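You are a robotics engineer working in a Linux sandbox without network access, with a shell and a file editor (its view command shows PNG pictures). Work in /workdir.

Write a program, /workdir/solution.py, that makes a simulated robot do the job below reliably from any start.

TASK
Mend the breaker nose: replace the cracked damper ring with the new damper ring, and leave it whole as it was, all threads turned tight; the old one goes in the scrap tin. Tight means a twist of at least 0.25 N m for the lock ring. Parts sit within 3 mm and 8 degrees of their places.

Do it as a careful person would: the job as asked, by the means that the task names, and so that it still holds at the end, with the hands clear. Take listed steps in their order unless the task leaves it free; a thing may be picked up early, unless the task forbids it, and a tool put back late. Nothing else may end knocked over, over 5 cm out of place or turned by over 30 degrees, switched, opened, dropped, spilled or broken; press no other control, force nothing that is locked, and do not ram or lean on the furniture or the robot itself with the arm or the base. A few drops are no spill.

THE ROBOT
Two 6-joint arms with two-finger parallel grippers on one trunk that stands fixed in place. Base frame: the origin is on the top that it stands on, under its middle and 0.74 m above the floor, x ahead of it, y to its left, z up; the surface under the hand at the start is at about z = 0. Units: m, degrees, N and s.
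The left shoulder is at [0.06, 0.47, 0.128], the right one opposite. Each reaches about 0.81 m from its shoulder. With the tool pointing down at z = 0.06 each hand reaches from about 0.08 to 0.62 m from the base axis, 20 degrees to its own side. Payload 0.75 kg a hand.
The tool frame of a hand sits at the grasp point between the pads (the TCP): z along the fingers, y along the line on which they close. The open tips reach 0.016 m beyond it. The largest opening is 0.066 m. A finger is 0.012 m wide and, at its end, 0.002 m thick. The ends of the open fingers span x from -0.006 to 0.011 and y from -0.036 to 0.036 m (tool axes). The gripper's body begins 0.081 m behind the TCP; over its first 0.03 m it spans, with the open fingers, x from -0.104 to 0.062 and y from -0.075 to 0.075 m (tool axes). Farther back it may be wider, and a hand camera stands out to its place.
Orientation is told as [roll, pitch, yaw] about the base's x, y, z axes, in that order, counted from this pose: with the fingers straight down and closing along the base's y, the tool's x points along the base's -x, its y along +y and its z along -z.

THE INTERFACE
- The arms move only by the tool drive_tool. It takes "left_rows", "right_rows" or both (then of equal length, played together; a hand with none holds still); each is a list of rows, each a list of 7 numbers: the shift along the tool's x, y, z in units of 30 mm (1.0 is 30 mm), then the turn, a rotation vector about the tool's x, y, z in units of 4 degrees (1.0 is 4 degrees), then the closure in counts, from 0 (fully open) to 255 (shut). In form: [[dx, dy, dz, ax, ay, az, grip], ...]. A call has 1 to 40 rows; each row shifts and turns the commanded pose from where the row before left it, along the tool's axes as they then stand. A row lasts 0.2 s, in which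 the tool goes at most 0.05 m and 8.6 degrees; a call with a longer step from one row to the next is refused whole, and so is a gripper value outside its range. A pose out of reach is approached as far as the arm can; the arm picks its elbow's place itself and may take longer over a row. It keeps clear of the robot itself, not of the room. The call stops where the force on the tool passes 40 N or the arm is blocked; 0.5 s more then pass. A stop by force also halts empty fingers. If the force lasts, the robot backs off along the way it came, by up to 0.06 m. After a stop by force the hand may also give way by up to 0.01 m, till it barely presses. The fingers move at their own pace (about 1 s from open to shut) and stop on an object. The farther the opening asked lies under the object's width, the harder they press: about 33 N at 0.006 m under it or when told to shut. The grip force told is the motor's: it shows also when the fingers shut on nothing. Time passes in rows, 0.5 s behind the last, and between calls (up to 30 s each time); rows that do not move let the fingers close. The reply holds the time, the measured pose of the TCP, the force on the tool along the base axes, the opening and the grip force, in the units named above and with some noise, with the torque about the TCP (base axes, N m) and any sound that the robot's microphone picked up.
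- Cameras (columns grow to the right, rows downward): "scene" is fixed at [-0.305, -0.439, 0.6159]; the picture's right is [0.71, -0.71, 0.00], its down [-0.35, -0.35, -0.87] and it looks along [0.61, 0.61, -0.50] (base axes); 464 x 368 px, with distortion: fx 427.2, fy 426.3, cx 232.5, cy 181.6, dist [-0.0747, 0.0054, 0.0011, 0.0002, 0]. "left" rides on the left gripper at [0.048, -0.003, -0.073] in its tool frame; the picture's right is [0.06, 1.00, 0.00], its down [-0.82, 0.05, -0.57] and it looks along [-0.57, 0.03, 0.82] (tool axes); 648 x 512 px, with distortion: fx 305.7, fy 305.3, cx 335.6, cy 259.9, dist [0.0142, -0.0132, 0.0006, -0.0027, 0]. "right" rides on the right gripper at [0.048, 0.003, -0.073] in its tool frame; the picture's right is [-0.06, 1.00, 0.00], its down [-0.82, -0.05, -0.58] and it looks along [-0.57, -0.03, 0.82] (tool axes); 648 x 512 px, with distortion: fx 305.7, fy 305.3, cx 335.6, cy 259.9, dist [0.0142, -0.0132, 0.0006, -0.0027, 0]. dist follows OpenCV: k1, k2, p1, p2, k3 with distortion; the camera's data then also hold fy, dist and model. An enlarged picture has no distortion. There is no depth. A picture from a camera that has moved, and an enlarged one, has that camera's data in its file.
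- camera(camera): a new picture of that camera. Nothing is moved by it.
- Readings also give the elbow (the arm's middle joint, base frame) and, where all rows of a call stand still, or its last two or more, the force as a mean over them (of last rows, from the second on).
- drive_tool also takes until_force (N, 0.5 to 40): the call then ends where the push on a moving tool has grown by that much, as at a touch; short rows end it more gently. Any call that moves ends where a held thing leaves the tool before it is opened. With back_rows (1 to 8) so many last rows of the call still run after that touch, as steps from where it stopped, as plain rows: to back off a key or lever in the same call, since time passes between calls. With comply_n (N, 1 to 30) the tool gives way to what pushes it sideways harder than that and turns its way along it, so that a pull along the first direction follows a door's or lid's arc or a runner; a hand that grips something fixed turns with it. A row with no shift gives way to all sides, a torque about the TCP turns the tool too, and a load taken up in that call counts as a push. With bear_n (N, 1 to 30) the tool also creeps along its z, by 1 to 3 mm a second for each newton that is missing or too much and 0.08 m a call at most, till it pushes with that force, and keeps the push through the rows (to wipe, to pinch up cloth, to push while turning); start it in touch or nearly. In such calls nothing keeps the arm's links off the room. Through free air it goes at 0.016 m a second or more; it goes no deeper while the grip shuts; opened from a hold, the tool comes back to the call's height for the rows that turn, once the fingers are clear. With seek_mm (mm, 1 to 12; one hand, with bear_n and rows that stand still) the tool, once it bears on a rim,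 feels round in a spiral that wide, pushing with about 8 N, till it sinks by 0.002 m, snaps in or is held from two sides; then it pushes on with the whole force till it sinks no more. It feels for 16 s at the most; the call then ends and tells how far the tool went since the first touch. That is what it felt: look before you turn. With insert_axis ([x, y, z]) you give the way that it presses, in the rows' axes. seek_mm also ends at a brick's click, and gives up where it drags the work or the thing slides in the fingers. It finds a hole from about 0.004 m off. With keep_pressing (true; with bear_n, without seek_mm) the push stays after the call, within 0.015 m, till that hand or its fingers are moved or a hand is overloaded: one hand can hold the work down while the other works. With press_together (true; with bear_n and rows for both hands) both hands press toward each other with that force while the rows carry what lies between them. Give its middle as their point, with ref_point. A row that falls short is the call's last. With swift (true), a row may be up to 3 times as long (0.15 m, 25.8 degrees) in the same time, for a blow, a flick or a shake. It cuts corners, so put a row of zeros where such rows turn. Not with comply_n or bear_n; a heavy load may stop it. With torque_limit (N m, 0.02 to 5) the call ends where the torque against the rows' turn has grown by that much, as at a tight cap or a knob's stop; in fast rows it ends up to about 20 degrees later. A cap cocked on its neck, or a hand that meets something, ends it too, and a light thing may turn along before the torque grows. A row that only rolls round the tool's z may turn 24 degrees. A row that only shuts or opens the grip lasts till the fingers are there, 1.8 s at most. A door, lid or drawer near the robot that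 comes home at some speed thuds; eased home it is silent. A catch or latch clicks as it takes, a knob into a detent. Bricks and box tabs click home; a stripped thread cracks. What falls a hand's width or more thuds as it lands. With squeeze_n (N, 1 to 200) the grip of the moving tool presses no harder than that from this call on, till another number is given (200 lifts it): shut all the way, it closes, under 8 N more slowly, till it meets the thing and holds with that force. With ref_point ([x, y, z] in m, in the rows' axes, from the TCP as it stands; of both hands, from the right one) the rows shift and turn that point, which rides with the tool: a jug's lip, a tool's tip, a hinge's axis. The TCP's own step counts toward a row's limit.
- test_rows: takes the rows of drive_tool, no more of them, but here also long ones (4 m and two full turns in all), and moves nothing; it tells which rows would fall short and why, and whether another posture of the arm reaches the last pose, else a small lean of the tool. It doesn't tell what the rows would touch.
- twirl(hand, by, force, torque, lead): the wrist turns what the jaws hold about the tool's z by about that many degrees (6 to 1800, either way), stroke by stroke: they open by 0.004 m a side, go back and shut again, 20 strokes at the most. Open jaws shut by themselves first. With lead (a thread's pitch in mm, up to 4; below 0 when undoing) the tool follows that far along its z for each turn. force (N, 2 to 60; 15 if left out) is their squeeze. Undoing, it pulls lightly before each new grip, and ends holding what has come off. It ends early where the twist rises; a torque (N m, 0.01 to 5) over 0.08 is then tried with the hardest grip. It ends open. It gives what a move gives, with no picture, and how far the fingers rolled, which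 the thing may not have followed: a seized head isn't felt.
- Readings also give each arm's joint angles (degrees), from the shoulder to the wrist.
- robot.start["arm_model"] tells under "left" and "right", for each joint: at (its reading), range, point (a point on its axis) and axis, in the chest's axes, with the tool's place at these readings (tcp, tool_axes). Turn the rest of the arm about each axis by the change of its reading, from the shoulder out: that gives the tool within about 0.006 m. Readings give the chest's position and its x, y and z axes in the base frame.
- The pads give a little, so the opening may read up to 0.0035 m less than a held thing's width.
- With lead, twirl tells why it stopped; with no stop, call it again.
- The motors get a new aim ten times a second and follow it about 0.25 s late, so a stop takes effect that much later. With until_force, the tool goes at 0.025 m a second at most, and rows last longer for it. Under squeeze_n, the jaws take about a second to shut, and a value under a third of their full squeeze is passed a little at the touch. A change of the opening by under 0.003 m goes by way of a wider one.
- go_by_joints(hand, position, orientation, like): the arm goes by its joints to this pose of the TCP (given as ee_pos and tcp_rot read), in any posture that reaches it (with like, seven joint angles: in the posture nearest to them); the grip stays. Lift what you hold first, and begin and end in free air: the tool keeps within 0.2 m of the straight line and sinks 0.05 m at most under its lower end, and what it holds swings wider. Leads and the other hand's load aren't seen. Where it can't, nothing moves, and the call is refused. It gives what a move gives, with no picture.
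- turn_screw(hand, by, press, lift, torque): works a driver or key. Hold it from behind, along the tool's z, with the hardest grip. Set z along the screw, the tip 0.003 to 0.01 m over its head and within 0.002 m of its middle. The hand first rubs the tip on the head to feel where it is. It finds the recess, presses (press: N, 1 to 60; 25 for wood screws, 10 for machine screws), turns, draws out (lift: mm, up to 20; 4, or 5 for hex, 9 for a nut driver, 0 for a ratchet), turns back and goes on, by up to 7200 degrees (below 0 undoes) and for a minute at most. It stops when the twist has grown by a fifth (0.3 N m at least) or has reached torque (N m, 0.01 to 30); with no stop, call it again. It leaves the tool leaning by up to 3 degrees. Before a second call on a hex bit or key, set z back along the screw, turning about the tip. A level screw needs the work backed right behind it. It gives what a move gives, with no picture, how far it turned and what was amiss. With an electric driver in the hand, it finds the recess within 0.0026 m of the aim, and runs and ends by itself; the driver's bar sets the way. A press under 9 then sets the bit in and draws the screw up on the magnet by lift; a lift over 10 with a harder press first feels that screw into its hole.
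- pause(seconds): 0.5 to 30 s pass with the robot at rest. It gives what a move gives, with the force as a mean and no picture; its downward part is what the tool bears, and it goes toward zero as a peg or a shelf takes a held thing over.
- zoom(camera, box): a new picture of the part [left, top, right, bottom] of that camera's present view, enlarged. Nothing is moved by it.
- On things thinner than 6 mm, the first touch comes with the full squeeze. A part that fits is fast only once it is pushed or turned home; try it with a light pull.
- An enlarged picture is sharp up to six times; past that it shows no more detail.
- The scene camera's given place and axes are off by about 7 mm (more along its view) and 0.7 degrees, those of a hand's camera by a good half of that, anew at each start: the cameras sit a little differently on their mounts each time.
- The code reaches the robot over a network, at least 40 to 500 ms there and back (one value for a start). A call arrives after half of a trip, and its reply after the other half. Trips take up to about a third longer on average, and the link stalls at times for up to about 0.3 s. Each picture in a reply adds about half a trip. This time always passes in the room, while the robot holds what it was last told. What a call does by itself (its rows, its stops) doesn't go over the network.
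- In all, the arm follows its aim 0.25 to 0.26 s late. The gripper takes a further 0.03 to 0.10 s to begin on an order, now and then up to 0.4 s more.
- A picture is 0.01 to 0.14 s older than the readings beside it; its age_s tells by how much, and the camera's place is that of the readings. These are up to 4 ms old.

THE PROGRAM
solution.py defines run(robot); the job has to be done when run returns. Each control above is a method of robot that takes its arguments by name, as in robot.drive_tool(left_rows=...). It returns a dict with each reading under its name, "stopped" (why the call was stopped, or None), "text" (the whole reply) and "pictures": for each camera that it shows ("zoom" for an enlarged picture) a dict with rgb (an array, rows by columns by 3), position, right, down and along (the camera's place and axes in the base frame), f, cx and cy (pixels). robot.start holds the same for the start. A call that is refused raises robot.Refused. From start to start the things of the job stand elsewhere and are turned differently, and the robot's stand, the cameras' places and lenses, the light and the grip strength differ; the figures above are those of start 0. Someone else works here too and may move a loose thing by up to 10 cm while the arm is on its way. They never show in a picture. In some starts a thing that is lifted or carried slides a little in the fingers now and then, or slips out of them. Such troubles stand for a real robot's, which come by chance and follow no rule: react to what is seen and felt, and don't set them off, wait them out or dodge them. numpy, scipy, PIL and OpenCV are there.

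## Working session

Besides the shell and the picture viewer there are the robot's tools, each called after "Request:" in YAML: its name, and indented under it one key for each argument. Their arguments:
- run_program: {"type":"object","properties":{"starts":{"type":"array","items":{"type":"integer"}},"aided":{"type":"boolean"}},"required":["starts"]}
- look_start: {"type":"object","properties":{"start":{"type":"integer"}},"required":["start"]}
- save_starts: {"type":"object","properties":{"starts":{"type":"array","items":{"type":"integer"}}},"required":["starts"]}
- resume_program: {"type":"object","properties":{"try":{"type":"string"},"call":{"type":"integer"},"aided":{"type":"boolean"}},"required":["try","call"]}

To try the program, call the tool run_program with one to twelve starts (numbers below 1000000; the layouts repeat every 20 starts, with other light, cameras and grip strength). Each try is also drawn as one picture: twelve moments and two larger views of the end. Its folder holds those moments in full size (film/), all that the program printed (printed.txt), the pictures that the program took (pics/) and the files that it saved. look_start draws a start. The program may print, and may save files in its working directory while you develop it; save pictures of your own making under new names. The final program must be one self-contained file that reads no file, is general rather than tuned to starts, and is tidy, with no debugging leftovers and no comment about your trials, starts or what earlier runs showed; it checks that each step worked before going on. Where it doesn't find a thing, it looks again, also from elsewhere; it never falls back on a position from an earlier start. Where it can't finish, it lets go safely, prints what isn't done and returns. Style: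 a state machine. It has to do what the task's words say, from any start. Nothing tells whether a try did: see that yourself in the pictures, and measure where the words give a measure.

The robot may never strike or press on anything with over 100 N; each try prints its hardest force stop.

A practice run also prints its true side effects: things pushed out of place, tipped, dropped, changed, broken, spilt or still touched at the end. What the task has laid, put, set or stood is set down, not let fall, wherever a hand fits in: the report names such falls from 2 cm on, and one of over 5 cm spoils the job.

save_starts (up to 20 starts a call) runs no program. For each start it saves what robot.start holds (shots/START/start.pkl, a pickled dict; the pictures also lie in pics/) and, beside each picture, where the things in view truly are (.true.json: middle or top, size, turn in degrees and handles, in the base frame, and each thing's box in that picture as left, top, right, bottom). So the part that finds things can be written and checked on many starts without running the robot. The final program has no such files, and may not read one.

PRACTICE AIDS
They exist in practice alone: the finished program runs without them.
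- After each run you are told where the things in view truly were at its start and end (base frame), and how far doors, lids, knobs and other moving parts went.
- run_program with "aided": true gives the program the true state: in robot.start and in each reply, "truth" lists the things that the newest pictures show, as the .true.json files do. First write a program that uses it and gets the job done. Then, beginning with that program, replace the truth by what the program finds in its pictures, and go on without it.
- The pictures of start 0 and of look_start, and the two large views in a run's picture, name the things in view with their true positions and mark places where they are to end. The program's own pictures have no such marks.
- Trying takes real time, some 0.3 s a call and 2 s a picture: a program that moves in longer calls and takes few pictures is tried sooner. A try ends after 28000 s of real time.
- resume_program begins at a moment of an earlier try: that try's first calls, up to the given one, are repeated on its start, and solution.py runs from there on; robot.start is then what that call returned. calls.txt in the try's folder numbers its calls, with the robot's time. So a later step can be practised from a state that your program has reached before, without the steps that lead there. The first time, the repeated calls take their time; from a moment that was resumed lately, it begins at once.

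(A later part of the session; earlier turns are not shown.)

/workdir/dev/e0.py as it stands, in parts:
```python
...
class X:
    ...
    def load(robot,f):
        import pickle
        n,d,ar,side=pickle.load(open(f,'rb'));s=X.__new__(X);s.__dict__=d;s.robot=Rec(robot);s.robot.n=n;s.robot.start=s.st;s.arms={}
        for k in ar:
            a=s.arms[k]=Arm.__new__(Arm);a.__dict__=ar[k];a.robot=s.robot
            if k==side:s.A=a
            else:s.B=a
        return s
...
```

```bash
cd /workdir; sed -n 1,330p src/80_job.py
```

```text
# ---------------------------------------------------------------- the job

State = Enum("State", "SURVEY CHART CHOOSE UNSCREW TAKE_OFF UNHOOK PUT_DOWN TURN_OVER SEARCH "
                      "PICK_UP SLIDE_ON SCREW INSPECT RECOVER GIVE_UP WITHDRAW DONE")
CARRY, POISE = 175 * MM, 161 * MM
FROM_MAST = 175 * MM
PAD = 1.5 * MM
PITCH = 1.5 * MM
THREAD = 3 * 360 * DEG
STROKE = 300 * DEG
SWAY = 45 * DEG
TIGHT, WELL_TIGHT = 0.36, 0.44  # N m as read: the twist asked for, the wrist's friction and a margin
MOST_STEPS, MOST_TROUBLES = 160, 14


class Job:
    """The state machine. Each state is a method of its name, which returns the next state."""

    def __init__(self, robot):
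        self.robot = robot
        self.bench = Bench()
        self.arms = [Arm(robot, side) for side in ("left", "right")]
        self.arm = self.arms[1]
        self.views = {}
        self.part = None
        self.held = None  # the held part's pose in the tool's frame
        self.lean = 0.0  # how the hand leans when the held part is level
        self.proud = 0.0  # how far the top part sits above its seat
        self.cocked = None  # the top part's pose, if it hangs askew
        self.undone = 0.0  # how far the lock ring is turned back
        self.tight = True
        self.fallen = set()  # parts that have slipped, and so may lie either way up
        self.upended = False  # whether the part has proved to be upside down
        self.liked_yaw = {}
        self.steps = self.troubles = 0

    def run(self):
        state = State.SURVEY
        while state != State.DONE:
            state = self.step(state)
        for lack in self.lacks():
            print("Not done:", lack)

    def step(self, state):
        self.steps += 1
        ending = state in (State.GIVE_UP, State.WITHDRAW)
        if not ending and (self.steps > MOST_STEPS or self.troubles > MOST_TROUBLES):
            return State.GIVE_UP
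        try:
            return getattr(self, state.name.lower())()
        except (Trouble, self.robot.Refused) as trouble:
            self.note(trouble)
            return State(state.value + 1) if ending else State.RECOVER

    def note(self, trouble):
        print("Trouble:", trouble)
        self.troubles += 1

    def lacks(self):
        if not self.bench.scrapped:
            yield f"the {OLD.name} is not in the scrap tin"
        yield from (f"the {part.name} is not on the nose" for part in WHOLE if part not in self.bench.stack)
        if not self.tight:
            yield f"the {LOCK.name} is not tight"

    # Moving

    def aloft(self, tool):
        """The pose above this one at which the hand and its load pass over the spindle."""
        lowest = (tool @ self.held)[2, 3] if self.held is not None else tool[2, 3] - TIP
        return self.arm.within_reach(raised(tool, max(0, CARRY - lowest)))

    def off_mast(self, tool):
        """That pose, shifted till the hand can roll without meeting the robot's mast."""
        if self.bench.mast is None:
            return tool
        away = (tool[:3, 3] - self.bench.mast) * [1, 1, 0]
        return pose(away * max(0, FROM_MAST / norm(away) - 1)) @ tool

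    def travel(self, tool):
        """Goes up, and across to above that pose."""
        route = [self.arm.tool]
        for point in map(self.aloft, (route[0], self.off_mast(route[0]), self.off_mast(tool), tool)):
            way = gap(point, route[-1])
            if norm(way[:3]) > 7 * MM or norm(way[3:]) > 4 * DEG:
                route.append(point)
        if route[1:]:
            self.arm.move(*route[1:])

    def rest(self):
        self.travel(self.arm.post(68, 0.33, 0.3))
        self.travel(self.arm.post(25, 0.33, 0.32))

    def use(self, arm):
        if arm is not self.arm:
            self.rest()
            self.arm = arm
            self.travel(arm.post(68, 0.33, 0.3))

    def at_nose(self, height, roll=0.0):
        """The hand's pose with its fingertips at that height on the spindle."""
        return hand_at(self.bench.nose + height * UP, self.arm.outward(self.bench.nose) + roll)

    def placing(self, tool, place):
        """That pose of the hand, shifted so that the held part's foot is at the place."""
        return pose(place - (tool @ self.held)[:3, 3]) @ tool

    def press(self, tool, distance):
        """Commands the hand that far up or down along the pose's upright; tells how far it went."""
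        before = self.arm.tool[2, 3]
        self.arm.glide(raised(tool, before + distance - tool[2, 3]))
        return (self.arm.tool[2, 3] - before) * np.sign(distance)

    # Gripping

    def straddle(self, tool):
        """Brings the open fingers round the part, lining them up just above it."""
        arm, part = self.arm, self.part
        over = raised(tool, part.height - part.pinch + 12 * MM)
        above = arm.tool[2, 3] - over[2, 3]
        if above > 30 * MM:
            arm.glide(over, 10 * MM)
        if above > -8 * MM:
            if not arm.settle(raised(over, arm.tool[2, 3] - over[2, 3]), 3.5 * MM, 6 * MM):
                raise Trouble(f"the fingers did not settle over the {part.name}")
            arm.glide(raised(tool, 2 * MM), 8 * MM)
        if not (arm.settle(tool, 1.1 * MM, 1.4 * MM, 4) or arm.settle(tool, 1.8 * MM, 2 * MM)):
            raise Trouble(f"the fingers did not settle round the {part.name}")

    def pinch(self, shut=False):
        """Grips the part. Unless shut, the fingers stop short of the spindle if the part slips out."""
        self.arm.grip(0 if shut else 2 * self.part.bore)
        if not self.grips():
            raise Trouble(f"the fingers missed the {self.part.name}")

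    def grips(self):
        return self.arm.squeeze > 8 and abs(self.arm.opening + 1.3 * MM - 2 * self.part.radius) < 2.5 * MM

    @property
    def holding(self):
        return self.held is not None and self.grips()

    def let_go(self):
        self.arm.grip(open_for(self.part))
        self.held, self.lean = None, 0.0

    @property
    def foot(self):
        return (self.arm.tool @ self.held)[2, 3]

    @property
    def seat(self):
        """The height at which the part's foot rests on the spindle."""
        turns = np.clip(self.undone, 0, THREAD) / (360 * DEG)
        return self.part.seat + (PITCH * turns if self.part == LOCK else 0)

    def take_hold(self, roll=0.0, shut=False):
        """Grips the top part on the spindle, with the wrist at that roll; returns the hand's pose."""
        arm, part = self.arm, self.part
        tool = self.at_nose(self.seat + self.proud + part.pinch, roll) @ pose([0 if shut else -PAD, 0, 0])
        if norm(gap(tool, arm.tool)[:3]) < 12 * MM:
            self.let_go()
            arm.move(raised(tool, 2 * MM))
        else:
            arm.spread(open_for(part))
            self.travel(tool)
        self.sight()
        self.straddle(tool)
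        self.pinch(shut)
        return tool

    def draw_off(self):
        """Lifts the held part along the spindle, if it is there, till it is clear."""
        arm, nose = self.arm, self.bench.nose
        for height in (SHAFT_TOP + 6 * MM, CARRY):
            if norm((arm.tips - nose)[:2]) < 25 * MM and self.foot < height - 5 * MM:
                arm.glide(arm.within_reach(self.placing(hand_at(nose, arm.yaw), nose + height * UP)), 5 * MM)
        if not self.grips():
            raise Trouble(f"the {self.part.name} slipped")

    # Looking

    def look(self):
        """A picture from the working hand; it also tells how the held part lies in the fingers."""
        arm, part, view = self.arm, self.part, self.arm.look()
        if self.held is not None:
            if not self.grips():
                raise Trouble(f"the {part.name} slipped")
            body = drum(part.radius + MM, 0, part.height)
            centred = arm.tool @ pose(self.held[:3, 3] * [1, 0, 1], hand_at(0 * UP, 0, self.lean)[:3, :3].T)
            view.cover(body, centred, 0)
            fit = fit_part(view, part, centred, [3 * MM, 0.3 * MM, 3.3 * MM, 0.2 * DEG, 3 * DEG])
            self.held = inverse(arm.tool) @ (fit.frame if fit.share > 0.5 else centred)
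            cover_fingers(view, arm.tool, arm.opening)
            view.cover(body, arm.tool @ self.held)
        return view

    def sight(self):
        """A picture by which the arm, if the jig shows well, corrects where it takes itself to be."""
        view = self.look()
        fit = fit_jig(view, self.bench.jig, self.bench.drums)
        if fit.share > 0.8 and fit.count > 90:
            self.arm.learn(view, fit, self.bench.jig)
        return view

    def seen_on_spindle(self):
        """Looks from above whether the part is on the spindle, and notes if it is too high or askew."""
        self.travel(self.at_nose(CARRY, (0, 0, 50, -50)[self.troubles % 4] * DEG))
        frame = find_on_spindle(self.sight(), self.part, self.bench.jig)
        self.proud, self.cocked = 0.0, None
        if frame is not None and frame[2, 3] > self.seat + 4.5 * MM:
            self.proud = frame[2, 3] - self.seat
            self.cocked = frame if frame[2, 2] < np.cos(8 * DEG) else None
        return frame is not None

    # Deciding

    @property
    def goal(self):
        """Where the part belongs; None stands for the spindle, here and below."""
        return self.bench.tin if self.part == OLD else None

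    def carrier(self, frame):
        """The arm to take the part from that pose: if possible upright, and one that also reaches its goal."""
        def drawbacks(arm):
            return (*(not self.serves(arm, end) for end in ends),
                    max(arm.distance(self.bench.nose if end is None else end[:3, 3]) for end in ends))

        ends = frame, self.goal
        arms = [arm for arm in self.arms if self.serves(arm, frame, ANY_LEAN)]
        if not arms:
            self.bench.loose.pop(self.part)
            self.bench.tried.clear()
            raise Trouble(f"no hand gets at the {self.part.name}")
        return min(arms, key=drawbacks)

    def serves(self, arm, frame, leans=UPRIGHT):
        """Whether the arm can take or leave the part at that pose."""
        nose, part = self.bench.nose, self.part
        if frame is not None:
            return self.bench.best_grasp(arm, part, frame, leans).room > 0
        foot = SHAFT_TOP + 6 * MM if part == OLD else POISE + 10 * MM
        return (arm is min(self.arms, key=lambda other: other.distance(nose))
                or arm.reaches(hand_at(nose + (foot + part.pinch) * UP, arm.outward(nose))))

    def removal(self):
        """The state that gets the top part off the spindle."""
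        if self.cocked is not None:
            return State.UNHOOK
        return State.UNSCREW if self.part == LOCK and self.undone < THREAD else State.TAKE_OFF

    def delivery(self):
        """The state that brings the held part on."""
        stack = self.bench.stack + [self.part]
        due = stack == WHOLE[:len(stack)] and not self.lean and not self.upended
        return State.SLIDE_ON if due and self.serves(self.arm, None) else State.PUT_DOWN

    # States

    def survey(self):
        """An arm finds the jig, learns its own errors by it from all round, and looks over the table."""
        arm, bench = self.arms[len(self.views)], self.bench
        arm.spread(WIDEST)
        self.use(arm)
        for swing, roll in np.roll([(68, 0), (57, 0), (79, 0), (68, -30)], -self.troubles, 0):
            self.travel(arm.post(swing, 0.32, 0.28, roll))
            arm.forget()
            views = [arm.look(find_mount=True)]
            fit = find_jig(views[0], blue_places(views[0]), bench.drums)
            if fit:
                break
        else:
            raise Trouble("the jig was not seen")
        if not self.views:
            bench.jig = level(fit.frame[:3, 3] * [1, 1, 0], bearing(fit.frame[:, 0]))
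        arm.learn(views[0], fit, bench.jig)
        for back, height, roll in [(60, 220, 0), (30, 200, -150), (0, 190, -65)]:
            way = turn(arm.outward(bench.nose) * UP)[:, 0]
            self.travel(pose(-back * MM * way) @ self.at_nose(height * MM, arm.inward * roll * DEG))
            views.append(arm.look())
            fit = find_jig(views[-1], [bench.jig], bench.drums)
            if not fit:
                raise Trouble("the jig was lost from sight")
            arm.learn(views[-1], fit, bench.jig)
        for swing, roll in [(76, -75), (50, -20)]:
            self.travel(arm.post(swing, 0.33, 0.29, roll))
            views.append(arm.look())
        self.views[arm.side] = views
        return State.SURVEY if len(self.views) < len(self.arms) else State.CHART

    def chart(self):
        bench, views = self.bench, sum(self.views.values(), [])
        self.views = {}
        if not bench.spot_tin(views):
            raise Trouble("the scrap tin was not seen")
        bench.mast = np.mean([arm.bias[6:9] for arm in self.arms], 0)
        for view in views:
            bench.chart(view)
        for view in views:
            if bench.find(view, NEW):
                break
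        return State.CHOOSE

    def choose(self):
        """Picks the next step from where the parts are."""
        bench, stack = self.bench, self.bench.stack
        if stack != WHOLE[:len(stack)]:
            self.part = stack[-1]
            self.use(self.carrier(None))
            return self.removal()
        if stack[-1:] == [LOCK] and not self.tight:
            self.part = LOCK
            self.use(self.carrier(None))
            return State.SCREW
        if not bench.scrapped:
            self.part = OLD
        elif stack != WHOLE:
            self.part = WHOLE[len(stack)]
        else:
            return State.WITHDRAW
        if self.part not in bench.loose:
            return State.SEARCH
        self.use(self.carrier(bench.loose[self.part]))
        return State.PICK_UP

    def unscrew(self):
        self.take_hold(-STROKE / 2, shut=True)
        self.tight = False
        self.undone += self.arm.roll(STROKE, 15 * DEG)
        return self.removal()
```

```bash
cd /workdir; sed -n 331,600p src/80_job.py
```

```text
    def take_off(self):
        arm, part, bench = self.arm, self.part, self.bench
        tool = self.take_hold()
        held = inverse(arm.tool) @ level(bench.nose + (self.seat + self.proud) * UP, arm.yaw)
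        start = arm.tool[2, 3]
        for pull in (15, 21, 27, 33) if part == CAP else (15, 21):
            arm.glide(raised(tool, pull * MM))
            if arm.tool[2, 3] > start + 4.5 * MM:
                break
        else:
            arm.glide(tool)
            if part == LOCK:
                self.undone = THREAD - DEG
            raise Trouble(f"the {part.name} does not come off")
        self.held, self.proud = held, 0.0
        bench.stack.pop()
        self.draw_off()
        return self.delivery()

    def unhook(self):
        """Takes off a part that hangs askew: grips it as squarely as the arm can, and rights it."""
        arm, part, nose = self.arm, self.part, self.bench.nose
        frame, self.cocked, self.proud = self.cocked, None, 0.0
        tilt = np.arccos(frame[2, 2])
        for share, sense in product((1, 0.5, 0), (1, -1)):
            tool = hand_at(carried(frame, part.pinch * UP), bearing(sense * frame[:, 2]), share * sense * tilt)
            if arm.reaches(raised(tool, 25 * MM)):
                break
        arm.spread(open_for(part))
        self.travel(hand_at(nose, bearing(sense * frame[:, 2])))
        self.sight()
        self.straddle(tool)
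        self.pinch()
        self.held, self.lean = inverse(arm.tool) @ frame, (share - 1) * sense * tilt
        self.bench.stack.pop()
        arm.glide(self.placing(hand_at(nose, arm.yaw), nose + self.foot * UP))
        self.draw_off()
        return self.delivery()

    def put_down(self):
        """Sets the held part down: the old ring in the tin, any other on a free spot."""
        arm, part = self.arm, self.part
        if not self.serves(arm, self.goal):
            self.set_down(*self.over_free_spot(self.arms))
        elif part == OLD and not self.lean:
            self.set_down(*self.over_tin())
            self.over_tin()
        else:
            self.set_down(*self.over_free_spot([arm], SWAY * self.upended))
        return State.TURN_OVER if self.upended and part in self.bench.loose else State.CHOOSE

    def set_down(self, place, tool):
        """Lowers the held part till it touches there, lets go, and looks where it lies."""
        arm, part, bench = self.arm, self.part, self.bench
        arm.move(self.placing(tool, place + HOVER * UP))
        if not bench.vacant(self.look(), part, place):
            raise Trouble(f"the place for the {part.name} has changed")
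        tool = self.placing(tool, place)
        arm.glide(raised(tool, 6 * MM), 8 * MM)
        for _ in range(4):
            stalled = self.press(tool, -7 * MM) < 3.5 * MM
            if self.foot < place[2] + (3 * MM if stalled else 0):
                break
        if self.foot > place[2] + 6 * MM:
            raise Trouble(f"the {part.name} met something on its way down")
        self.let_go()
        self.liked_yaw[part] = arm.yaw
        arm.glide(raised(tool, HOVER), 10 * MM)
        bench.find(self.look(), part, place)

    def over_tin(self):
        """Follows the tin till it shows right below; returns its middle and the hand's pose there."""
        bench = self.bench
        for aside in (0, -25, 30, -50, 0):
            place = bench.tin[:3, 3] + TIN_FLOOR * UP
            tool, _, room = bench.best_grasp(self.arm, OLD, pose(place))
            if room < 0:
                raise Trouble("the hand does not get into the tin")
            self.travel(raised(tool, 0.19) @ pose([-aside * MM, 0, 0]))
            seen = bench.spot_tin([self.look()], around(place, 0.14), 0.5)
            if seen and norm((bench.tin[:3, 3] - place)[:2]) < 12 * MM:
                return bench.tin[:3, 3] + TIN_FLOOR * UP, tool
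        raise Trouble("the scrap tin was not seen")

    def over_free_spot(self, arms, sway=0.0):
        """Goes to a spot within reach of these arms that shows free; returns it and the hand's pose."""
        bench, part = self.bench, self.part
        for _ in range(5):
            place = bench.free_spot(part, {(self.arm, self.lean), *((arm, 0.0) for arm in arms)}, sway)
            tool = bench.best_grasp(self.arm, part, pose(place), [self.lean], sway=sway).tool
            self.travel(tool)
            if bench.vacant(self.look(), part, place):
                return place, tool
        raise Trouble(f"there is no free place for the {part.name}")

    def turn_over(self):
        """Turns the part over where it lies: a quarter turn onto its side, a new grip, and another."""
        arm, part, bench = self.arm, self.part, self.bench
        self.upended = False
        tool, _, room = bench.best_grasp(arm, part, bench.loose[part], UPRIGHT, arm.yaw, SWAY)
        if room <= 0:
            raise Trouble(f"there is no room to turn the {part.name} over")
        place, on_side = bench.place_of(part), part.radius - part.height / 2
        first, last = (nudged(tool, np.r_[0 * UP, lean * tool[:3, 1]], place) for lean in (SWAY, -SWAY))
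        arm.move(raised(first, HOVER))
        for before, after in [(0, on_side), (on_side, 0)]:
            self.straddle(raised(first, before))
            self.pinch()
            arm.move(*(raised(step, 20 * MM) for step in (first, tool, last)))
            arm.settle(raised(last, after + 3 * MM), 2 * MM, 1.5 * MM)
            self.press(last, -4 * MM)
            self.let_go()
            arm.move(raised(tool, after or HOVER))
        bench.find(self.look(), part, place)
        return State.CHOOSE

    def search(self):
        """Looks over the whole table for the part, with one hand after the other."""
        for arm in sorted(self.arms, key=lambda other: other is not self.arm):
            self.use(arm)
            for post in [None, (68, 0.33, 0.29, 0), (50, 0.33, 0.29, -20), (76, 0.33, 0.29, -75),
                         (70, 0.4, 0.26, -150), (72, 0.44, 0.22, 80), (85, 0.33, 0.29, 110),
                         (60, 0.46, 0.22, -60), (25, 0.33, 0.29, -80)]:
                self.travel(arm.post(*post) if post else arm.tool)
                if self.bench.find(self.look(), self.part):
                    return State.CHOOSE
        raise Trouble(f"the {self.part.name} was not seen")

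    def pick_up(self):
        """Closes in on a loose part, looking again at each height, as it may have been moved."""
        arm, part, bench = self.arm, self.part, self.bench
        place, axis = bench.place_of(part), bench.loose[part][:3, 2]
        grasp = bench.best_grasp(arm, part, bench.loose[part], ANY_LEAN, self.liked_yaw.pop(part, None))
        if grasp.room <= 0:
            return State.CHOOSE
        bench.tried.append(grasp.tool)
        arm.spread(open_for(part))
        self.travel(grasp.tool)
        tool = grasp.tool
        for hovering in (False, True) if axis[2] == 1 else (True,):
            if hovering:
                arm.move(raised(tool, HOVER))
            if not bench.find(self.look(), part, place) and hovering:
                del bench.loose[part]
                self.liked_yaw[part] = arm.yaw + 100 * DEG
                return State.SEARCH
            shift = bench.place_of(part) - place
            if norm(shift) > 12 * MM or abs(axis @ bench.loose[part][:3, 2]) < np.cos(10 * DEG):
                bench.tried.pop()
                return State.CHOOSE
            tool = pose(shift) @ grasp.tool @ pose([-PAD, 0, 0])
        self.straddle(tool)
        self.pinch()
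        self.held = inverse(arm.tool) @ topped(part, bench.loose.pop(part), -tool[:3, 2])
        self.lean = grasp.lean
        bench.tried.clear()
        arm.glide(raised(tool, HOVER), 10 * MM)
        return self.delivery()

    def slide_on(self):
        """Lines the held part up over the spindle, and lowers it to its seat."""
        arm, part, bench = self.arm, self.part, self.bench
        if part == LOCK:
            self.undone = THREAD
        self.travel(self.at_nose(0))
        arm.snapped = False
        for attempt, offset in enumerate([(0, 0), (0, 0), (1, 0), (-1, 0), (0, 1), (0, -1)]):
            self.sight()
            over = self.placing(self.at_nose(0), bench.nose + np.r_[offset, 0] * 1.2 * MM + POISE * UP)
            arm.settle(arm.within_reach(over), 0.7 * MM, 4 * MM, 6)
            if self.lower(over):
                break
            if attempt and self.foot < self.seat + 10 * MM:
                self.let_go()
                raise Trouble(f"the {part.name} stops short of its seat and is gripped anew")
            self.draw_off()
        else:
            raise Trouble(f"the {part.name} does not go onto the spindle")
        if part == CAP and part in self.fallen and not arm.snapped:
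            self.upended = True
            raise Trouble("the dust cap does not snap on")
        self.let_go()
        bench.stack.append(part)
        arm.glide(self.aloft(self.at_nose(0)), 10 * MM)
        return State.INSPECT

    def lower(self, tool):
        """Feels the held part down the spindle, pressing lightly; tells whether it reached its seat."""
        stalls = 0
        while stalls < 2:
            if self.part == CAP and self.foot < SPINDLE_TOP - 5 * MM:
                depth = (13 + 6 * stalls) * MM
            elif self.foot < SHAFT_TOP - 4 * MM:
                depth = max(self.foot - self.seat + 4 * MM, 7 * MM)
            else:
                depth = max(self.foot - SPINDLE_TOP + 2 * MM, 9 * MM)
            stalls = stalls + 1 if self.press(tool, -depth) < 1.5 * MM else 0
            if self.foot < self.seat + 0.7 * MM:
                return True
        return self.foot < self.seat + 2.5 * MM

    def screw(self):
        """One stroke of the lock ring. Where the twist rises, it goes on till two readings say tight."""
        arm = self.arm
        self.press(self.take_hold(STROKE / 2, shut=True), -6 * MM)
        self.undone += arm.roll(-STROKE, (15 if self.undone > 1.3 * STROKE else 8) * DEG, torque_limit=0.15)
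        if "torque" not in str(arm.reply["stopped"]) and self.undone > -THREAD:
            return State.SCREW
        if not -THREAD < self.undone < 400 * DEG:
            self.note("the lock ring's thread has not taken")
            self.undone, self.upended = max(self.undone, 0), LOCK in self.fallen
            return State.UNSCREW
        twists = [0, 0]
        while len(twists) < 12 and twists[-2] < WELL_TIGHT:
            arm.roll(-2.5 * DEG, 3 * DEG)
            twists = sorted([*twists, arm.twist])
        self.let_go()
        if twists[-2] < TIGHT:
            raise Trouble("the lock ring is not tight yet")
        self.tight, self.undone = True, 0.0
        return State.INSPECT

    def inspect(self):
        """Looks whether the top part has come to its seat; if not, it is taken off to go on anew."""
        return self.removal() if self.seen_on_spindle() and self.proud else State.CHOOSE

    def recover(self):
        """Gets the hand clear, and finds out where the part in hand has got to."""
        bench, part = self.bench, self.part
        if bench.mast is None:
            return State.SURVEY
        if self.holding:
            self.draw_off()
            return State.PUT_DOWN
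        self.let_go()
        self.arm.glide(self.aloft(self.arm.tool), 10 * MM)
        if part in bench.loose:
            return State.CHOOSE
        self.use(self.carrier(None))
        seen, fallen = self.seen_on_spindle(), part not in bench.stack
        bench.stack = [other for other in bench.stack if other != part] + [part] * seen
        if fallen:
            self.fallen.add(part)
            self.upended = False
        if not seen:
            return State.SEARCH
        return self.removal() if fallen or self.proud else State.CHOOSE

    def give_up(self):
        """Sets down what the hand holds: on the table, or else on the spindle."""
        if self.holding:
            try:
                self.draw_off()
                self.set_down(*self.over_free_spot([self.arm]))
            except Trouble:
                if self.holding:
                    self.slide_on()
        return State.WITHDRAW

    def withdraw(self):
        self.arm.grip(WIDEST)
        self.held = None
        self.rest()
        return State.DONE


def run(robot):
    Job(robot).run()
```

```bash
cd /workdir; cat src/50_parts.py; cat dev/x_flip.py; cat dev/j.py; ls runs | tail -20
```

```text
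# ---------------------------------------------------------------- the parts in a picture

# All parts are tubes; a part's frame lies in the middle of its foot. The seat is the foot's
# height on the spindle, and the pinch is how far above the foot the fingertips hold it. The hue
# tells how much redder and yellower than the table it is, and by how much that may vary.
Part = namedtuple("Part", "name radius bore height seat pinch hue")
CAP = Part("dust cap", *np.array([16.8, 9.8, 21, 134, 8]) * MM, (0.7, -0.2, 0.2))
LOCK = Part("lock ring", *np.array([19, 12.35, 12, 121, 4]) * MM, (-0.16, -0.26, 0.11))
SLEEVE = Part("grip sleeve", *np.array([25.8, 12.5, 32, 89, 14]) * MM, (-0.17, -0.28, 0.11))
COLLAR = Part("thrust collar", *np.array([21, 12.35, 9, 80, 3]) * MM, (0.02, 0.44, 0.2))
OLD = Part("cracked damper ring", *np.array([22, 12.45, 14, 66, 4]) * MM, (0.08, -0.03, 0.11))
NEW = OLD._replace(name="new damper ring", hue=(0.43, 0.37, 0.18))
BEVEL = 0.8 * MM
GRAZING = 18 * DEG


def middle(part, frame):
    return carried(frame, part.height / 2 * UP)


def topped(part, frame, way):
    """The part's pose, counting as its top that end which looks this way."""
    axis = frame[:3, 2] * np.copysign(1, frame[:3, 2] @ way)
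    return tilted(middle(part, frame), axis) @ pose(-part.height / 2 * UP)


def elevation(part, eye):
    """How steeply the eye looks onto the part's top."""
    return np.arctan2(eye[2] - part.height, norm(eye[:2]))


def tube_outline(part, eye):
    """The edges of a part that show from an eye above its middle; a wall seen edge-on has only one."""
    def arc(radius, z, least, most):
        rim = circle(radius, z, 48)
        toward = eye[:2] - rim[:, :2]
        front = (toward * rim[:, :2]).sum(1) / norm(toward, axis=1) / radius
        return rim[(front >= least) & (front <= most)]

    def radius_at_brim(rim):
        return norm(rim[:, :2] + (eye[:2] - rim[:, :2]) * (brim - BEVEL) / eye[2], axis=1)

    brim, blur = part.height - BEVEL, 0.013 * norm(eye)
    foot, floor = arc(part.radius, BEVEL, 0.2, 2), circle(part.bore, BEVEL, 48)
    edges = [arc(part.radius - 0.7 * BEVEL, part.height, 0.5, 2),
             foot[radius_at_brim(foot) > part.radius + blur]]
    if elevation(part, eye) > 4 * DEG:
        edges += [arc(part.radius, brim, -2, 0)]
    if elevation(part, eye) > GRAZING:
        edges += [arc(part.bore, brim, 0.4, 2), arc(part.bore + BEVEL, part.height, -2, 0),
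                  floor[radius_at_brim(floor) < part.bore - blur]]
    if norm(eye[:2]) > 1.4 * eye[2] + part.radius:
        for angle in bearing(eye) + np.array([-1, 1]) * np.arccos(min(1, part.radius / norm(eye[:2]))):
            flank = part.radius * turn(angle * UP)[:, 0]
            edges.append(line(flank, flank + part.height * UP, int(part.height / (1.5 * MM)), span=(0.1, 0.9)))
    return np.vstack(edges)


def likely_shifts(view, outline, frame, shifts, count):
    """Those of the shifts that lay the outline best on edges, kept apart from each other."""
    across = cross_directions(view, outline, frame)[2]
    logs = np.log(view.smooth + 15)
    pixels = view.pixels(outline[:, PLACE] + shifts[:, None], frame)
    step = norm(sample(logs, pixels + 1.5 * across) - sample(logs, pixels - 1.5 * across), axis=2)
    score = np.minimum(step, 0.35).mean(1)
    for _ in range(count):
        best = shifts[score.argmax()]
        score[norm(shifts - best, axis=1) < 2.5 * MM] = 0
        yield best


def fit_part(view, part, guess, spread):
    """The part's pose as this picture shows it."""
    def outline_at(frame):
        return tube_outline(part, view.eye(frame))

    steps = [np.arange(-int(2.5 * wide / step), int(2.5 * wide / step) + 1) * step
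             for wide, step in zip(spread, (0.8 * MM, 0.8 * MM, 2 * MM))]
    shifts = np.array(np.meshgrid(*steps)).reshape(3, -1).T
    fits = [fit_outline(view, outline_at, guess, [*spread, 1e-4], (3, 2, 2), part.pinch * UP, [*shift, 0, 0, 0])
            for shift in likely_shifts(view, tube_outline(part, view.eye(guess)), guess, shifts, 4)]
    return max(fits, key=hit_count)


def likeness(tints, part):
    """How well tints match the part's hue. The brass of the collar pales where it glares."""
    glare = np.clip((tints[..., LIGHT] - 0.25) / 0.2, 0, 1) * (part == COLLAR)
    return np.exp(-0.5 * (norm(tints[..., :2] - part.hue[:2], axis=-1) / part.hue[2] / (1 + glare)) ** 2)


def looks_like(view, part, frame):
    """Whether the part's colour shows at that pose."""
    z = part.height if elevation(part, view.eye(frame)) > GRAZING else part.height / 2
    pixels = view.pixels(circle((part.radius + part.bore) / 2, z, 36)[:, PLACE], frame)
    return np.mean(view.shows(pixels) & (likeness(sample(view.tints, pixels[None]), part) > 0.5)) > 0.5


def roundness(tints, radii):
    """How clearly edges run along circles of these radii round each cell."""
    along_x, along_y = np.gradient(tints, axis=(0, 1))
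    grain = ((along_x + 1j * along_y) ** 2).sum(2)
    grain /= abs(grain) + 0.04 ** 2
    spokes = PATCH[..., 0] + 1j * PATCH[..., 1]
    rims = sum(np.exp(-0.5 * ((abs(spokes) - radius) / MM) ** 2) for radius in radii)
    stencil = rims / rims.sum() * np.exp(2j * np.angle(spokes))
    return cv2.filter2D(grain.real, -1, stencil.real) + cv2.filter2D(grain.imag, -1, stencil.imag)


def find_part(view, part, region, floor, expected):
    """The part's pose, if it shows in the region on a floor of that height; else None.

    In the cells where it is expected, a clear shape will do without the colour.
    """
    tints, shown = from_above(view, floor + part.height)
    coloured, face = likeness(tints, part) * shown, hoop((part.radius + part.bore) / 2)
    alike = cv2.filter2D(coloured, -1, face / face.sum())
    circular = roundness(tints, (part.radius, part.bore))
    places = list(peaks(circular * np.maximum(alike, expected) * region - 0.15, 3, part.radius))
    for place in places:
        fit = fit_part(view, part, pose(place + floor * UP), [1.2 * MM, 1.2 * MM, 0.7 * MM, DEG, DEG])
        shape = (at_cells(circular, place) + fit.share) * (fit.count > 47)
        if shape > 1.15 and looks_like(view, part, fit.frame) or shape > 1.5 and at_cells(expected, place):
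            return pose(fit.frame[:3, 3])
    patches = blurred(coloured, 0.7 * part.radius)
    lone = patches - cv2.dilate(patches, hoop(1.7 * part.radius))
    places[1:] = [*peaks(lone * region - 0.08, 2, part.radius), *peaks(depth_in(expected) * region, 1, 0)]
    fits = [fit for place in places for fit in fit_askew(view, part, place + (floor + part.height) * UP, floor)
            if evidence(fit) > 45 and looks_like(view, part, fit.frame)]
    return max(fits, key=evidence).frame if fits else None


def fit_askew(view, part, place, floor):
    """Fits of the part at any tilt, resting on the floor on the line of sight through that place."""
    eye = view.camera[:3, 3]
    for tilt, count in [(18 * DEG, 6), (42 * DEG, 10), (66 * DEG, 12), (90 * DEG, 24)]:
        height = floor + part.radius * np.sin(tilt) + part.height / 2 * np.cos(tilt)
        centre = eye + (place - eye) * (height - eye[2]) / (place - eye)[2]
        for hinge in circle(tilt, 0, count)[:, PLACE]:
            guess = pose(centre, turn(hinge)) @ pose(-part.height / 2 * UP)
            if view.eye(guess)[2] > part.height / 2:
                yield fit_part(view, part, guess, [2 * MM] * 3 + [7 * DEG] * 2)


def drum(radius, foot, top):
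    return np.vstack([circle(radius, z, 24)[:, PLACE] for z in (foot, top)])


def find_on_spindle(view, part, jig):
    """The part's pose, if it shows on the spindle, level or else cocked; otherwise None."""
    fingers, fits = view.covered, []
    for tilts, play, least in [([0 * UP], 1, 15), (circle(19 * DEG, 0, 6)[:, PLACE], 6, 35)]:
        for foot in np.arange(part.seat + 3 * MM, SHAFT_TOP + 14 * MM, 10 * MM):
            top = foot + part.height
            view.covered = fingers.copy()
            for radius, end in [(14 * MM, SHAFT_TOP), (10.5 * MM, SPINDLE_TOP)]:
                if top < end:
                    view.cover(drum(radius, top - 3 * MM, end), jig)
            spread = [0.4 * MM * play ** 0.5] * 2 + [3 * MM] + [play * DEG] * 2
            for tilt in tilts:
                fit = fit_part(view, part, jig @ pose(foot * UP, turn(tilt)), spread)
                plain = fit.share > 0.85 and fit.count > 55 and foot > part.seat + 12 * MM
                if plain or fit.share > 0.5 and fit.count > least and looks_like(view, part, fit.frame):
                    fits.append(fit)
        best = max(fits, key=hit_count).frame if fits else None
        if fits and best[2, 3] < part.seat + 7 * MM:
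            break
    return best

# experiment: parts are flipped or left on their sides when first parked
plain_put,plain_let=core.Job.put_down,core.Job.let_go
def put(job):
    if 'mode' not in G: G['mode']=int(abs(G['robot'].start['right_ee_pos'][0]*1e4))%2;G['done']=set();note('MODE %s'%['flip','side'][G['mode']])
    if job.part not in G['done'] and job.part in([CAP,LOCK],[CAP,LOCK,SLEEVE,COLLAR])[G['mode']]:
        G['done'].add(job.part);job.upended=True;job.fallen.add(job.part);G['abort']=G['mode']
    return plain_put(job)
def let(job):
    plain_let(job)
    if sys._getframe(1).f_code.co_name=='turn_over' and G.get('abort'):
        G['abort']=0;job.troubles-=1;del job.bench.loose[job.part];raise Trouble('stopped: slip')
core.Job.put_down,core.Job.let_go=put,let
"""Development harness: logs what the job does."""
from rec import Rec
import sys,pickle,time,traceback,copy
np.set_printoptions(precision=1,suppress=True,linewidth=200)
SHORT={'dust cap':'cap','lock ring':'lock','grip sleeve':'sleeve','thrust collar':'collar','cracked damper ring':'old','new damper ring':'new','scrap tin':'tin','breaker leaflet':'leaf','extension bar':'bar'}
G={'truth':{},'notes':[]}
def note(s):
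    s=' '.join(s.split());print('!!',s)
    if not s.endswith('stopped: slip') and sum(n.endswith(s) for n in G['notes'])<2: G['notes'].append('%d %s'%(G['robot'].n,s))
def wrap(owner,name,after):
    f=getattr(owner,name)
    def g(*a,**k):
        r=f(*a,**k);after(r,*a,**k);return r
    setattr(owner,name,g)
def after_drive(r,a,rows,**k):
    j=G['job'];n=j.bench.nose if j.bench.jig is not None else 0;R=a.reply;fr=[f.name for f in traceback.extract_stack()[:-2] if f.name not in('g','step','run','loop','<module>')][-3:]
    ex=[l[:110] for l in R['text'].split('\n') if not l.startswith(('left','right','chest','t:','head'))]
    print(G['robot'].n,a.side[0],'/'.join(fr),len(rows),(a.tips-n)/MM,a.tool[:2,2]/DEG,'j6 %.0f w %.1f g %.0f'%(a.joints[5]/DEG,a.opening/MM,a.squeeze),np.round(R[a.side+'_force']),a.twist,
          ('foot %s'%(((a.tool@j.held)[:3,3]-n)/MM) if j.held is not None else ''),ex or '')
    if 'truth' in R: truth(R)
    for l in ex:
        if 'heard' in l and l not in('heard: pop','heard: snap'): note(l)
def truth(R):
    for t in R.get('truth') or []:
        if 'centre' in t and t['name'] in SHORT:
            k=SHORT[t['name']];c=np.r_[t['centre'][:2],t['foot_top_z'][0]]/MM;o=G['truth'].get(k)
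            if k=='cap' and 'nose' not in G: G['nose']=c*[1,1,0]
            if o is None or abs(o[0]-c).max()>1.1 or abs(o[1]-t['tilt'])>1: print('   T',k,c-G.get('nose',0),'tilt',t['tilt'],'yaw',t['yaw']);G['truth'][k]=(c,t['tilt'])
wrap(core.Arm,'drive',after_drive)
wrap(core.Arm,'look',lambda r,a,**k:(print(G['robot'].n,'look'),truth(G['robot'].last),pickle.dump((G['robot'].n,r.camera,a.tool,a.opening,G['job'].bench.jig,G['job'].held,G['job'].part,list(G['job'].bench.stack)),G['views']),G['views'].flush()))
wrap(core,'find_jig',lambda r,*a:print('   JIG',r and '%.2f %d'%(r.share,r.count)))
wrap(core,'find_on_spindle',lambda r,v,p,*a:print('   spindle',SHORT[p.name],None if r is None else '%.1f tilt %.0f'%(r[2,3]/MM,np.arccos(min(1,r[2,2]))/DEG)))
wrap(core,'fit_jig',lambda r,v,jig,*a:sys._getframe(2).f_code.co_name=='sight' and print('   jig %.2f'%r.share,r.count,(carried(r.frame,.15*UP)-carried(jig,.15*UP))/MM))
def after_part(r,v,p,g,s):
    if sys._getframe(2).f_code.co_name not in('find_part','find_on_spindle'):
        a=G['job'].arm;H=inverse(a.tool)@r.frame;print('   part',SHORT[p.name],'%.2f'%r.share,r.count,'tool',H[:3,3]/MM,H[:2,2]/DEG,'world',(r.frame[:3,3]-G['job'].bench.nose)/MM,looks_like(v,p,r.frame))
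wrap(core,'fit_part',after_part)
wrap(core,'find_part',lambda r,v,p,*a:print('   find',SHORT[p.name],None if r is None else (middle(p,r)-G['job'].bench.nose)/MM,'' if r is None or r[2,2]==1 else 'tilt %.0f to %.0f'%(np.arccos(r[2,2])/DEG,bearing(r[:,2])/DEG)))
wrap(core,'find_tin',lambda r,*a:r[1]>.5 and print('   tin %.2f'%r[1],(r[0][:3,3]-G['job'].bench.nose)/MM))
def save(job,state):
    r=job.robot;job.robot=None
    for a in job.arms:a.robot=None
    if state.name not in('SURVEY','CHART') or r.n==0: pickle.dump((r.n,job,state.name,G['truth'],G.get('nose',0)),open(f'state_{r.n}.pkl','wb'))
    job.robot=r
    for a in job.arms:a.robot=r
def loop(job,state):
    t0=time.time();G['job']=job;G['views']=open('views.pkl','wb')
    while state!=State.DONE:
        save(job,state);print('==',job.robot.n,state.name,job.part and SHORT[job.part.name],'t %.0f real %.0f'%(job.arm.reply['t'],time.time()-t0));n=job.troubles;old=state
        try: state=job.step(state)
        except Exception: traceback.print_exc(file=sys.stdout);note('CRASH '+traceback.format_exc()[-200:]);break
        if job.troubles>n: sys.stdout.flush();note('%s %s'%(job.part and SHORT[job.part.name],open('log.txt').read().strip().split('\n')[-1][-70:]))
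    return 'calls %d t %.0f real %.0f %s'%(job.robot.n,job.arm.reply['t'],time.time()-t0,G['notes'])
def run(robot):
    robot=G['robot']=Rec(robot)
    if robot.start['t']>1:
        n,job,state,G['truth'],G['nose']=pickle.load(open(open('/workdir/dev/resume.txt').read().strip(),'rb'));robot.n=n;job.robot=robot
        for a in job.arms:a.robot=robot
        return loop(job,State[state])
    truth(robot.start)
    return loop(Job(robot),State.SURVEY)
026_start158
026_start159
026_start160
026_start161
026_start162
026_start163
026_start164
026_start166
026_start170
026_start175
027_start158
028_start158
029_start156
029_start158
029_start159
029_start160
030_start156
030_start158
030_start159
030_start160
```

```bash
cd /workdir; ls runs/030_start159 | head -30; cat dev/lab.py | head -60; python3 - <<'E'
import json,glob
for f in sorted(glob.glob('shots/*/pics/000_scene.true.json'))[:20]:
    d=json.load(open(f))
    th=d if isinstance(d,list) else d.get('things',d)
    for t in th:
        if 'leaf' in t['name']: print(f.split('/')[1],{k:v for k,v in t.items() if k in('centre','size','foot_top_z','yaw','tilt')})
E
```

```text
calls.txt
film
film.png
log.pkl
log.txt
pics
printed.txt
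solution.py
state_0.pkl
state_100.pkl
state_109.pkl
state_124.pkl
state_126.pkl
state_139.pkl
state_148.pkl
state_158.pkl
state_167.pkl
state_176.pkl
state_187.pkl
state_196.pkl
state_209.pkl
state_211.pkl
state_220.pkl
state_229.pkl
state_231.pkl
state_234.pkl
state_244.pkl
state_256.pkl
state_257.pkl
state_260.pkl
import sys,glob,time,pickle; sys.path.insert(0,'/workdir/dev')
from core import *; from rec import *; from mont import mont; from draw import overlay
np.set_printoptions(precision=1,suppress=True,linewidth=200)
DR=list(np.array([(23,66,80),(22,80,89),(27.2,89,121),(20,121,133),(18,133,155)])*MM)
class Lab:
    def __init__(s,r):
        s.run,s.L=load(r);st=s.L[0][3]
        for c in st['pictures']: st['pictures'][c]=pic(s.run,s.L[0],c)
        s.start=st;s.arms={k:Arm(s,k) for k in('left','right')}
        for k,a in s.arms.items():
            v=View(st['pictures'][k]);f=fit_fingers(v,a.tool,a.opening);a.mount=inverse(f.frame)@v.camera
        s.T={t['name']:t for e in s.L[::-1] for t in e[3].get('truth',[]) if 'centre' in t}
        s.nose=np.array(s.T['dust cap']['centre'])*[1,1,0]
    def camera(s,camera): return {'pictures':{camera:pic(s.run,s.L[s.k])}}
    def look(s,k):
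        s.k=k;a=s.arms[list(s.L[k][3]['pictures'])[0]];a.read(s.L[k-1][3]);return a,a.look()
def S12():
    for r,T,C in pickle.load(open('/workdir/dev/S12.pkl','rb')):
        run,L=load(r);V={}
        for k,(c,m) in C.items(): v=V[k]=View(pic(run,L[k]));v.camera=c;v.covered=m
        yield r[-3:],T,level(np.array(T['dust cap']['centre'])*[1,1,0]),V
PARTS=[CAP,LOCK,SLEEVE,COLLAR,OLD,NEW]
def S8():
    for rn in('/workdir/runs/008_start8','/workdir/runs/008_start2'):
        l=Lab(rn);fs=sorted(glob.glob(rn+'/state_*.pkl'),key=lambda f:int(f.split('_')[-1][:-4]));k0=0
        for f in fs:
            n,d,ar,side=pickle.load(open(f,'rb'));l.arms[side].bias=ar[side]['bias']
            for e in l.L[k0+1:n+1]:
                if e[1]=='camera' and e[2]['camera']==side:
                    a,v=l.look(e[0]);yield rn[-1]+':%d'%e[0],{t['name']:t for t in e[3]['truth'] if 'centre' in t},level(l.nose),v,a
            k0=n
def loose():
    for r,T,jig,v,a in S8(): yield r,T,jig,v
    for r,T,jig,V in S12():
        for k,v in V.items(): yield r+':%d'%k,T,jig,v
def views(rn,sel=None):
    """(n, view, tool, opening, jig, held, part, stack, truth) for each look of a harness run."""
    run,L=load('/workdir/runs/'+rn);byn={e[0]:e for e in L};T={}
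    off=0
    f=open(run+'/views.pkl','rb');last=0
    while True:
        try: n,cam,tool,op,jig,held,part,stack=pickle.load(f)
        except EOFError: return
        for k in range(last,n+1):
            if k in byn: T.update({t['name']:t for t in byn[k][3].get('truth') or [] if 'centre' in t})
        last=n
        if sel is not None and n not in sel: continue
        v=View(pic(run,byn[n]));v.camera=cam;cover_fingers(v,tool,op)
        if held is not None: v.cover(drum(part.radius+MM,0,part.height),tool@held)
        yield n,v,tool,op,jig,held,part,stack,dict(T)
def state(rn,n):
    fs=sorted(int(f.split('_')[-1][:-4]) for f in glob.glob('/workdir/runs/%s/state_*.pkl'%rn))
    k=max(k for k in fs if k<=n);return pickle.load(open('/workdir/runs/%s/state_%d.pkl'%(rn,k),'rb'))[1]
0 {'centre': [0.532, 0.169, 0.133], 'size': [0.42, 0.193, 0.265], 'yaw': -88.0, 'tilt': 0, 'foot_top_z': [0.0, 0.265]}
1 {'centre': [0.487, 0.076, 0.133], 'size': [0.42, 0.193, 0.265], 'yaw': -87.0, 'tilt': 0, 'foot_top_z': [0.0, 0.265]}
10 {'centre': [0.502, 0.15, 0.133], 'size': [0.42, 0.193, 0.265], 'yaw': -90.0, 'tilt': 0, 'foot_top_z': [0.0, 0.265]}
11 {'centre': [0.507, 0.106, 0.133], 'size': [0.42, 0.193, 0.265], 'yaw': -88.0, 'tilt': 0, 'foot_top_z': [0.0, 0.265]}
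12 {'centre': [0.478, 0.076, 0.133], 'size': [0.42, 0.193, 0.265], 'yaw': -86.0, 'tilt': 0, 'foot_top_z': [0.0, 0.265]}
13 {'centre': [0.541, -0.001, 0.133], 'size': [0.42, 0.193, 0.265], 'yaw': -85.0, 'tilt': 0, 'foot_top_z': [0.0, 0.265]}
14 {'centre': [0.428, 0.077, 0.133], 'size': [0.42, 0.193, 0.265], 'yaw': -82.0, 'tilt': 0, 'foot_top_z': [0.0, 0.265]}
15 {'centre': [0.444, 0.132, 0.133], 'size': [0.42, 0.193, 0.265], 'yaw': -78.0, 'tilt': 0, 'foot_top_z': [0.0, 0.265]}
16 {'centre': [0.491, 0.0, 0.133], 'size': [0.42, 0.193, 0.265], 'yaw': -87.0, 'tilt': 0, 'foot_top_z': [0.0, 0.265]}
17 {'centre': [0.453, 0.078, 0.133], 'size': [0.42, 0.193, 0.265], 'yaw': -81.0, 'tilt': 0, 'foot_top_z': [0.0, 0.265]}
18 {'centre': [0.481, 0.038, 0.133], 'size': [0.42, 0.193, 0.265], 'yaw': -85.0, 'tilt': 0, 'foot_top_z': [0.0, 0.265]}
19 {'centre': [0.432, 0.112, 0.133], 'size': [0.42, 0.193, 0.265], 'yaw': -88.0, 'tilt': 0, 'foot_top_z': [0.0, 0.265]}
2 {'centre': [0.469, 0.06, 0.133], 'size': [0.42, 0.193, 0.265], 'yaw': -91.0, 'tilt': 0, 'foot_top_z': [0.0, 0.265]}
3 {'centre': [0.493, 0.121, 0.133], 'size': [0.42, 0.193, 0.265], 'yaw': -92.0, 'tilt': 0, 'foot_top_z': [0.0, 0.265]}
4 {'centre': [0.496, 0.092, 0.133], 'size': [0.42, 0.193, 0.265], 'yaw': -86.0, 'tilt': 0, 'foot_top_z': [0.0, 0.265]}
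5 {'centre': [0.55, 0.097, 0.133], 'size': [0.42, 0.193, 0.265], 'yaw': -87.0, 'tilt': 0, 'foot_top_z': [0.0, 0.265]}
6 {'centre': [0.498, -0.059, 0.133], 'size': [0.42, 0.193, 0.265], 'yaw': -100.0, 'tilt': 0, 'foot_top_z': [0.0, 0.265]}
7 {'centre': [0.363, 0.087, 0.133], 'size': [0.42, 0.193, 0.265], 'yaw': -80.0, 'tilt': 0, 'foot_top_z': [0.0, 0.265]}
8 {'centre': [0.502, 0.02, 0.133], 'size': [0.42, 0.193, 0.265], 'yaw': -88.0, 'tilt': 0, 'foot_top_z': [0.0, 0.265]}
9 {'centre': [0.482, 0.139, 0.133], 'size': [0.42, 0.193, 0.265], 'yaw': -94.0, 'tilt': 0, 'foot_top_z': [0.0, 0.265]}
```

View /workdir/start0/pics/000_scene.png

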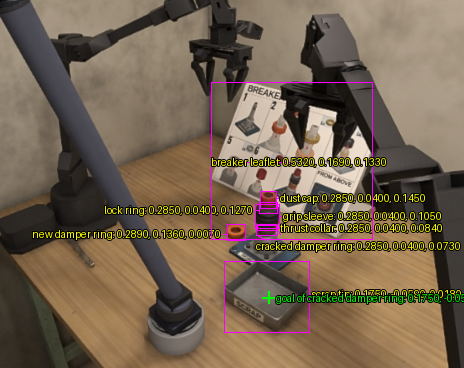

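```bash
cd /workdir; for s in 156 159; do echo "--- $s"; grep -n -B6 -A2 "T leaf" runs/030_start$s/log.txt | cut -c1-230 | tail -32; done
```

```text
--- 156
1-   T new [295. 205.   0.] tilt 0 yaw -72.0
2-   T sleeve [285.  40.  89.] tilt 0 yaw -90.0
3-   T lock [285.  40. 121.] tilt 0 yaw -90.0
4-   T cap [  0.   0. 134.] tilt 0 yaw -90.0
5-   T old [ 0.  0. 66.] tilt 0 yaw -90.0
6:   T leaf [206. -40.   0.] tilt 0 yaw -87.0
7-   T tin [ -52. -183.    0.] tilt 0 yaw -64.0
8-== 0 SURVEY None t 0 real 0
--
7240-317 l let/let_go/grip 2 [ 72.4 195.9   3.8] [ 0.4 -0.9] j6 71 w 56.4 g 0 [ 1. -0. -1.] -0.03 foot [ 71.8 195.5  -0.4] 
7241-318 l set_down/glide/move 8 [ 71.5 198.4  50.2] [-0.1 -1. ] j6 70 w 56.4 g 0 [ 3. -0.  2.] -0.06  
7242-319 look
7243-   find collar [ 72.5 195.6   4. ] 
7244-== 319 TURN_OVER collar t 1133 real 1210
7245-320 l _run_code/turn_over/move 10 [ 68.9 192.8  45.4] [-34.4 -23. ] j6 42 w 56.4 g 0 [11. -2. -0.] -0.12  
7246:   T leaf [219. -39.   0.] tilt 0 yaw -90.0
7247-321 l straddle/settle/move 4 [ 69.2 193.5  44.2] [-34.2 -22.6] j6 42 w 56.4 g 0 [ 4. -2.  1.] -0.16  
7248-322 l straddle/glide/move 8 [ 69.7 193.6   1. ] [-34.4 -22.4] j6 39 w 56.4 g 0 [ 3. -2. -3.] -0.06  
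7249:   T leaf [224. -46.   0.] tilt 0 yaw -91.0
7250-323 l straddle/settle/move 4 [ 70.9 193.1   3.6] [-34.6 -22.3] j6 39 w 56.4 g 0 [ 1.  1. -0.] 0.01  
7251-324 l straddle/settle/move 4 [ 72.1 192.6   3.9] [-34.4 -22.7] j6 39 w 56.4 g 0 [ 8. -2.  1.] -0.21  
--- 159
1-   T new [ 212. -129.    0.] tilt 0 yaw -162.0
2-   T sleeve [235. -10.  89.] tilt 0 yaw -90.0
3-   T lock [235. -10. 121.] tilt 0 yaw -90.0
4-   T cap [  0.   0. 134.] tilt 0 yaw -90.0
5-   T old [ 0.  0. 66.] tilt 0 yaw -90.0
6-   T tin [ -43. -245.    0.] tilt 0 yaw -91.0
7:   T leaf [197. 122.   0.] tilt 0 yaw -88.0
8-== 0 SURVEY None t 0 real 0
9-1 r rest/travel/move 13 [ 181.8 -163.4  296.3] [ 0.2 -0.6] j6 0 w 66.0 g 0 [-2. -3. -8.] 0.0  
--
91-47 r _run_code/turn_over/move 10 [ 125.4 -154.    53.6] [-37.2  16.7] j6 48 w 47.8 g 0 [-4. -2. -1.] 0.02  
92-48 r straddle/glide/move 9 [ 125.4 -154.7   12.4] [-37.1  16.6] j6 45 w 47.8 g 0 [-11.  -7.  -2.] -0.12  
93-49 r straddle/settle/move 4 [ 126.1 -154.2   11.1] [-36.8  16.7] j6 44 w 47.8 g 0 [1. 0. 0.] -0.09  
94-50 r turn_over/pinch/grip 2 [ 126.  -154.3   11.4] [-36.9  16.7] j6 44 w 32.8 g 33 [-7. -5.  0.] -0.19  
95-51 r _run_code/turn_over/move 26 [ 127.4 -159.5   27.5] [ 36.7 -17.4] j6 122 w 32.8 g 34 [-1. -2. -2.] -0.14  
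96-   T cap [ 128. -159.    8.] tilt 90 yaw -114.0
97:   T leaf [194. 126.   0.] tilt 0 yaw -89.0
98-52 r turn_over/settle/move 6 [ 128.1 -158.2   15.9] [ 36.8 -16.8] j6 124 w 32.8 g 33 [ 2.  1. -2.] 0.05  
99-   T cap [ 128. -157.   -4.] tilt 90 yaw -114.0
--
102-54 r turn_over/settle/move 4 [ 129.1 -156.2   19.6] [ 36.8 -17.1] j6 123 w 32.8 g 33 [ 0. -0. -0.] 0.05  
103-   T cap [ 129. -155.    0.] tilt 90 yaw -113.0
104-55 r press/glide/move 5 [ 129.2 -157.    15. ] [ 37.2 -16.8] j6 124 w 32.8 g 32 [-2. -4. -2.] 0.16  
105-   T cap [ 129. -156.   -5.] tilt 91 yaw -112.0
106-56 r let/let_go/grip 2 [ 129.1 -157.8   13.9] [ 36.8 -16.9] j6 123 w 47.7 g 0 [-0. -1. -2.] 0.14  
107-57 r _run_code/turn_over/move 16 [ 128.6 -153.8   15.4] [-0.1 -0. ] j6 70 w 47.7 g 0 [7. 8. 0.] -0.05  
108:   T leaf [200. 124.   0.] tilt 0 yaw -87.0
109-58 r straddle/settle/move 10 [ 125.2 -154.1   16. ] [-37.3  16.7] j6 45 w 47.7 g 0 [-10.  -6.  -2.] -0.25  
110:   T leaf [201. 126.   0.] tilt 0 yaw -87.0
111-59 r turn_over/pinch/grip 2 [ 125.2 -154.6   15.6] [-37.2  16.5] j6 45 w 32.6 g 32 [3. 1. 0.] 0.16  
112-60 r _run_code/turn_over/move 26 [ 129.7 -156.8   29.1] [ 36.8 -17. ] j6 122 w 32.6 g 33 [0. 2. 0.] -0.33  
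```

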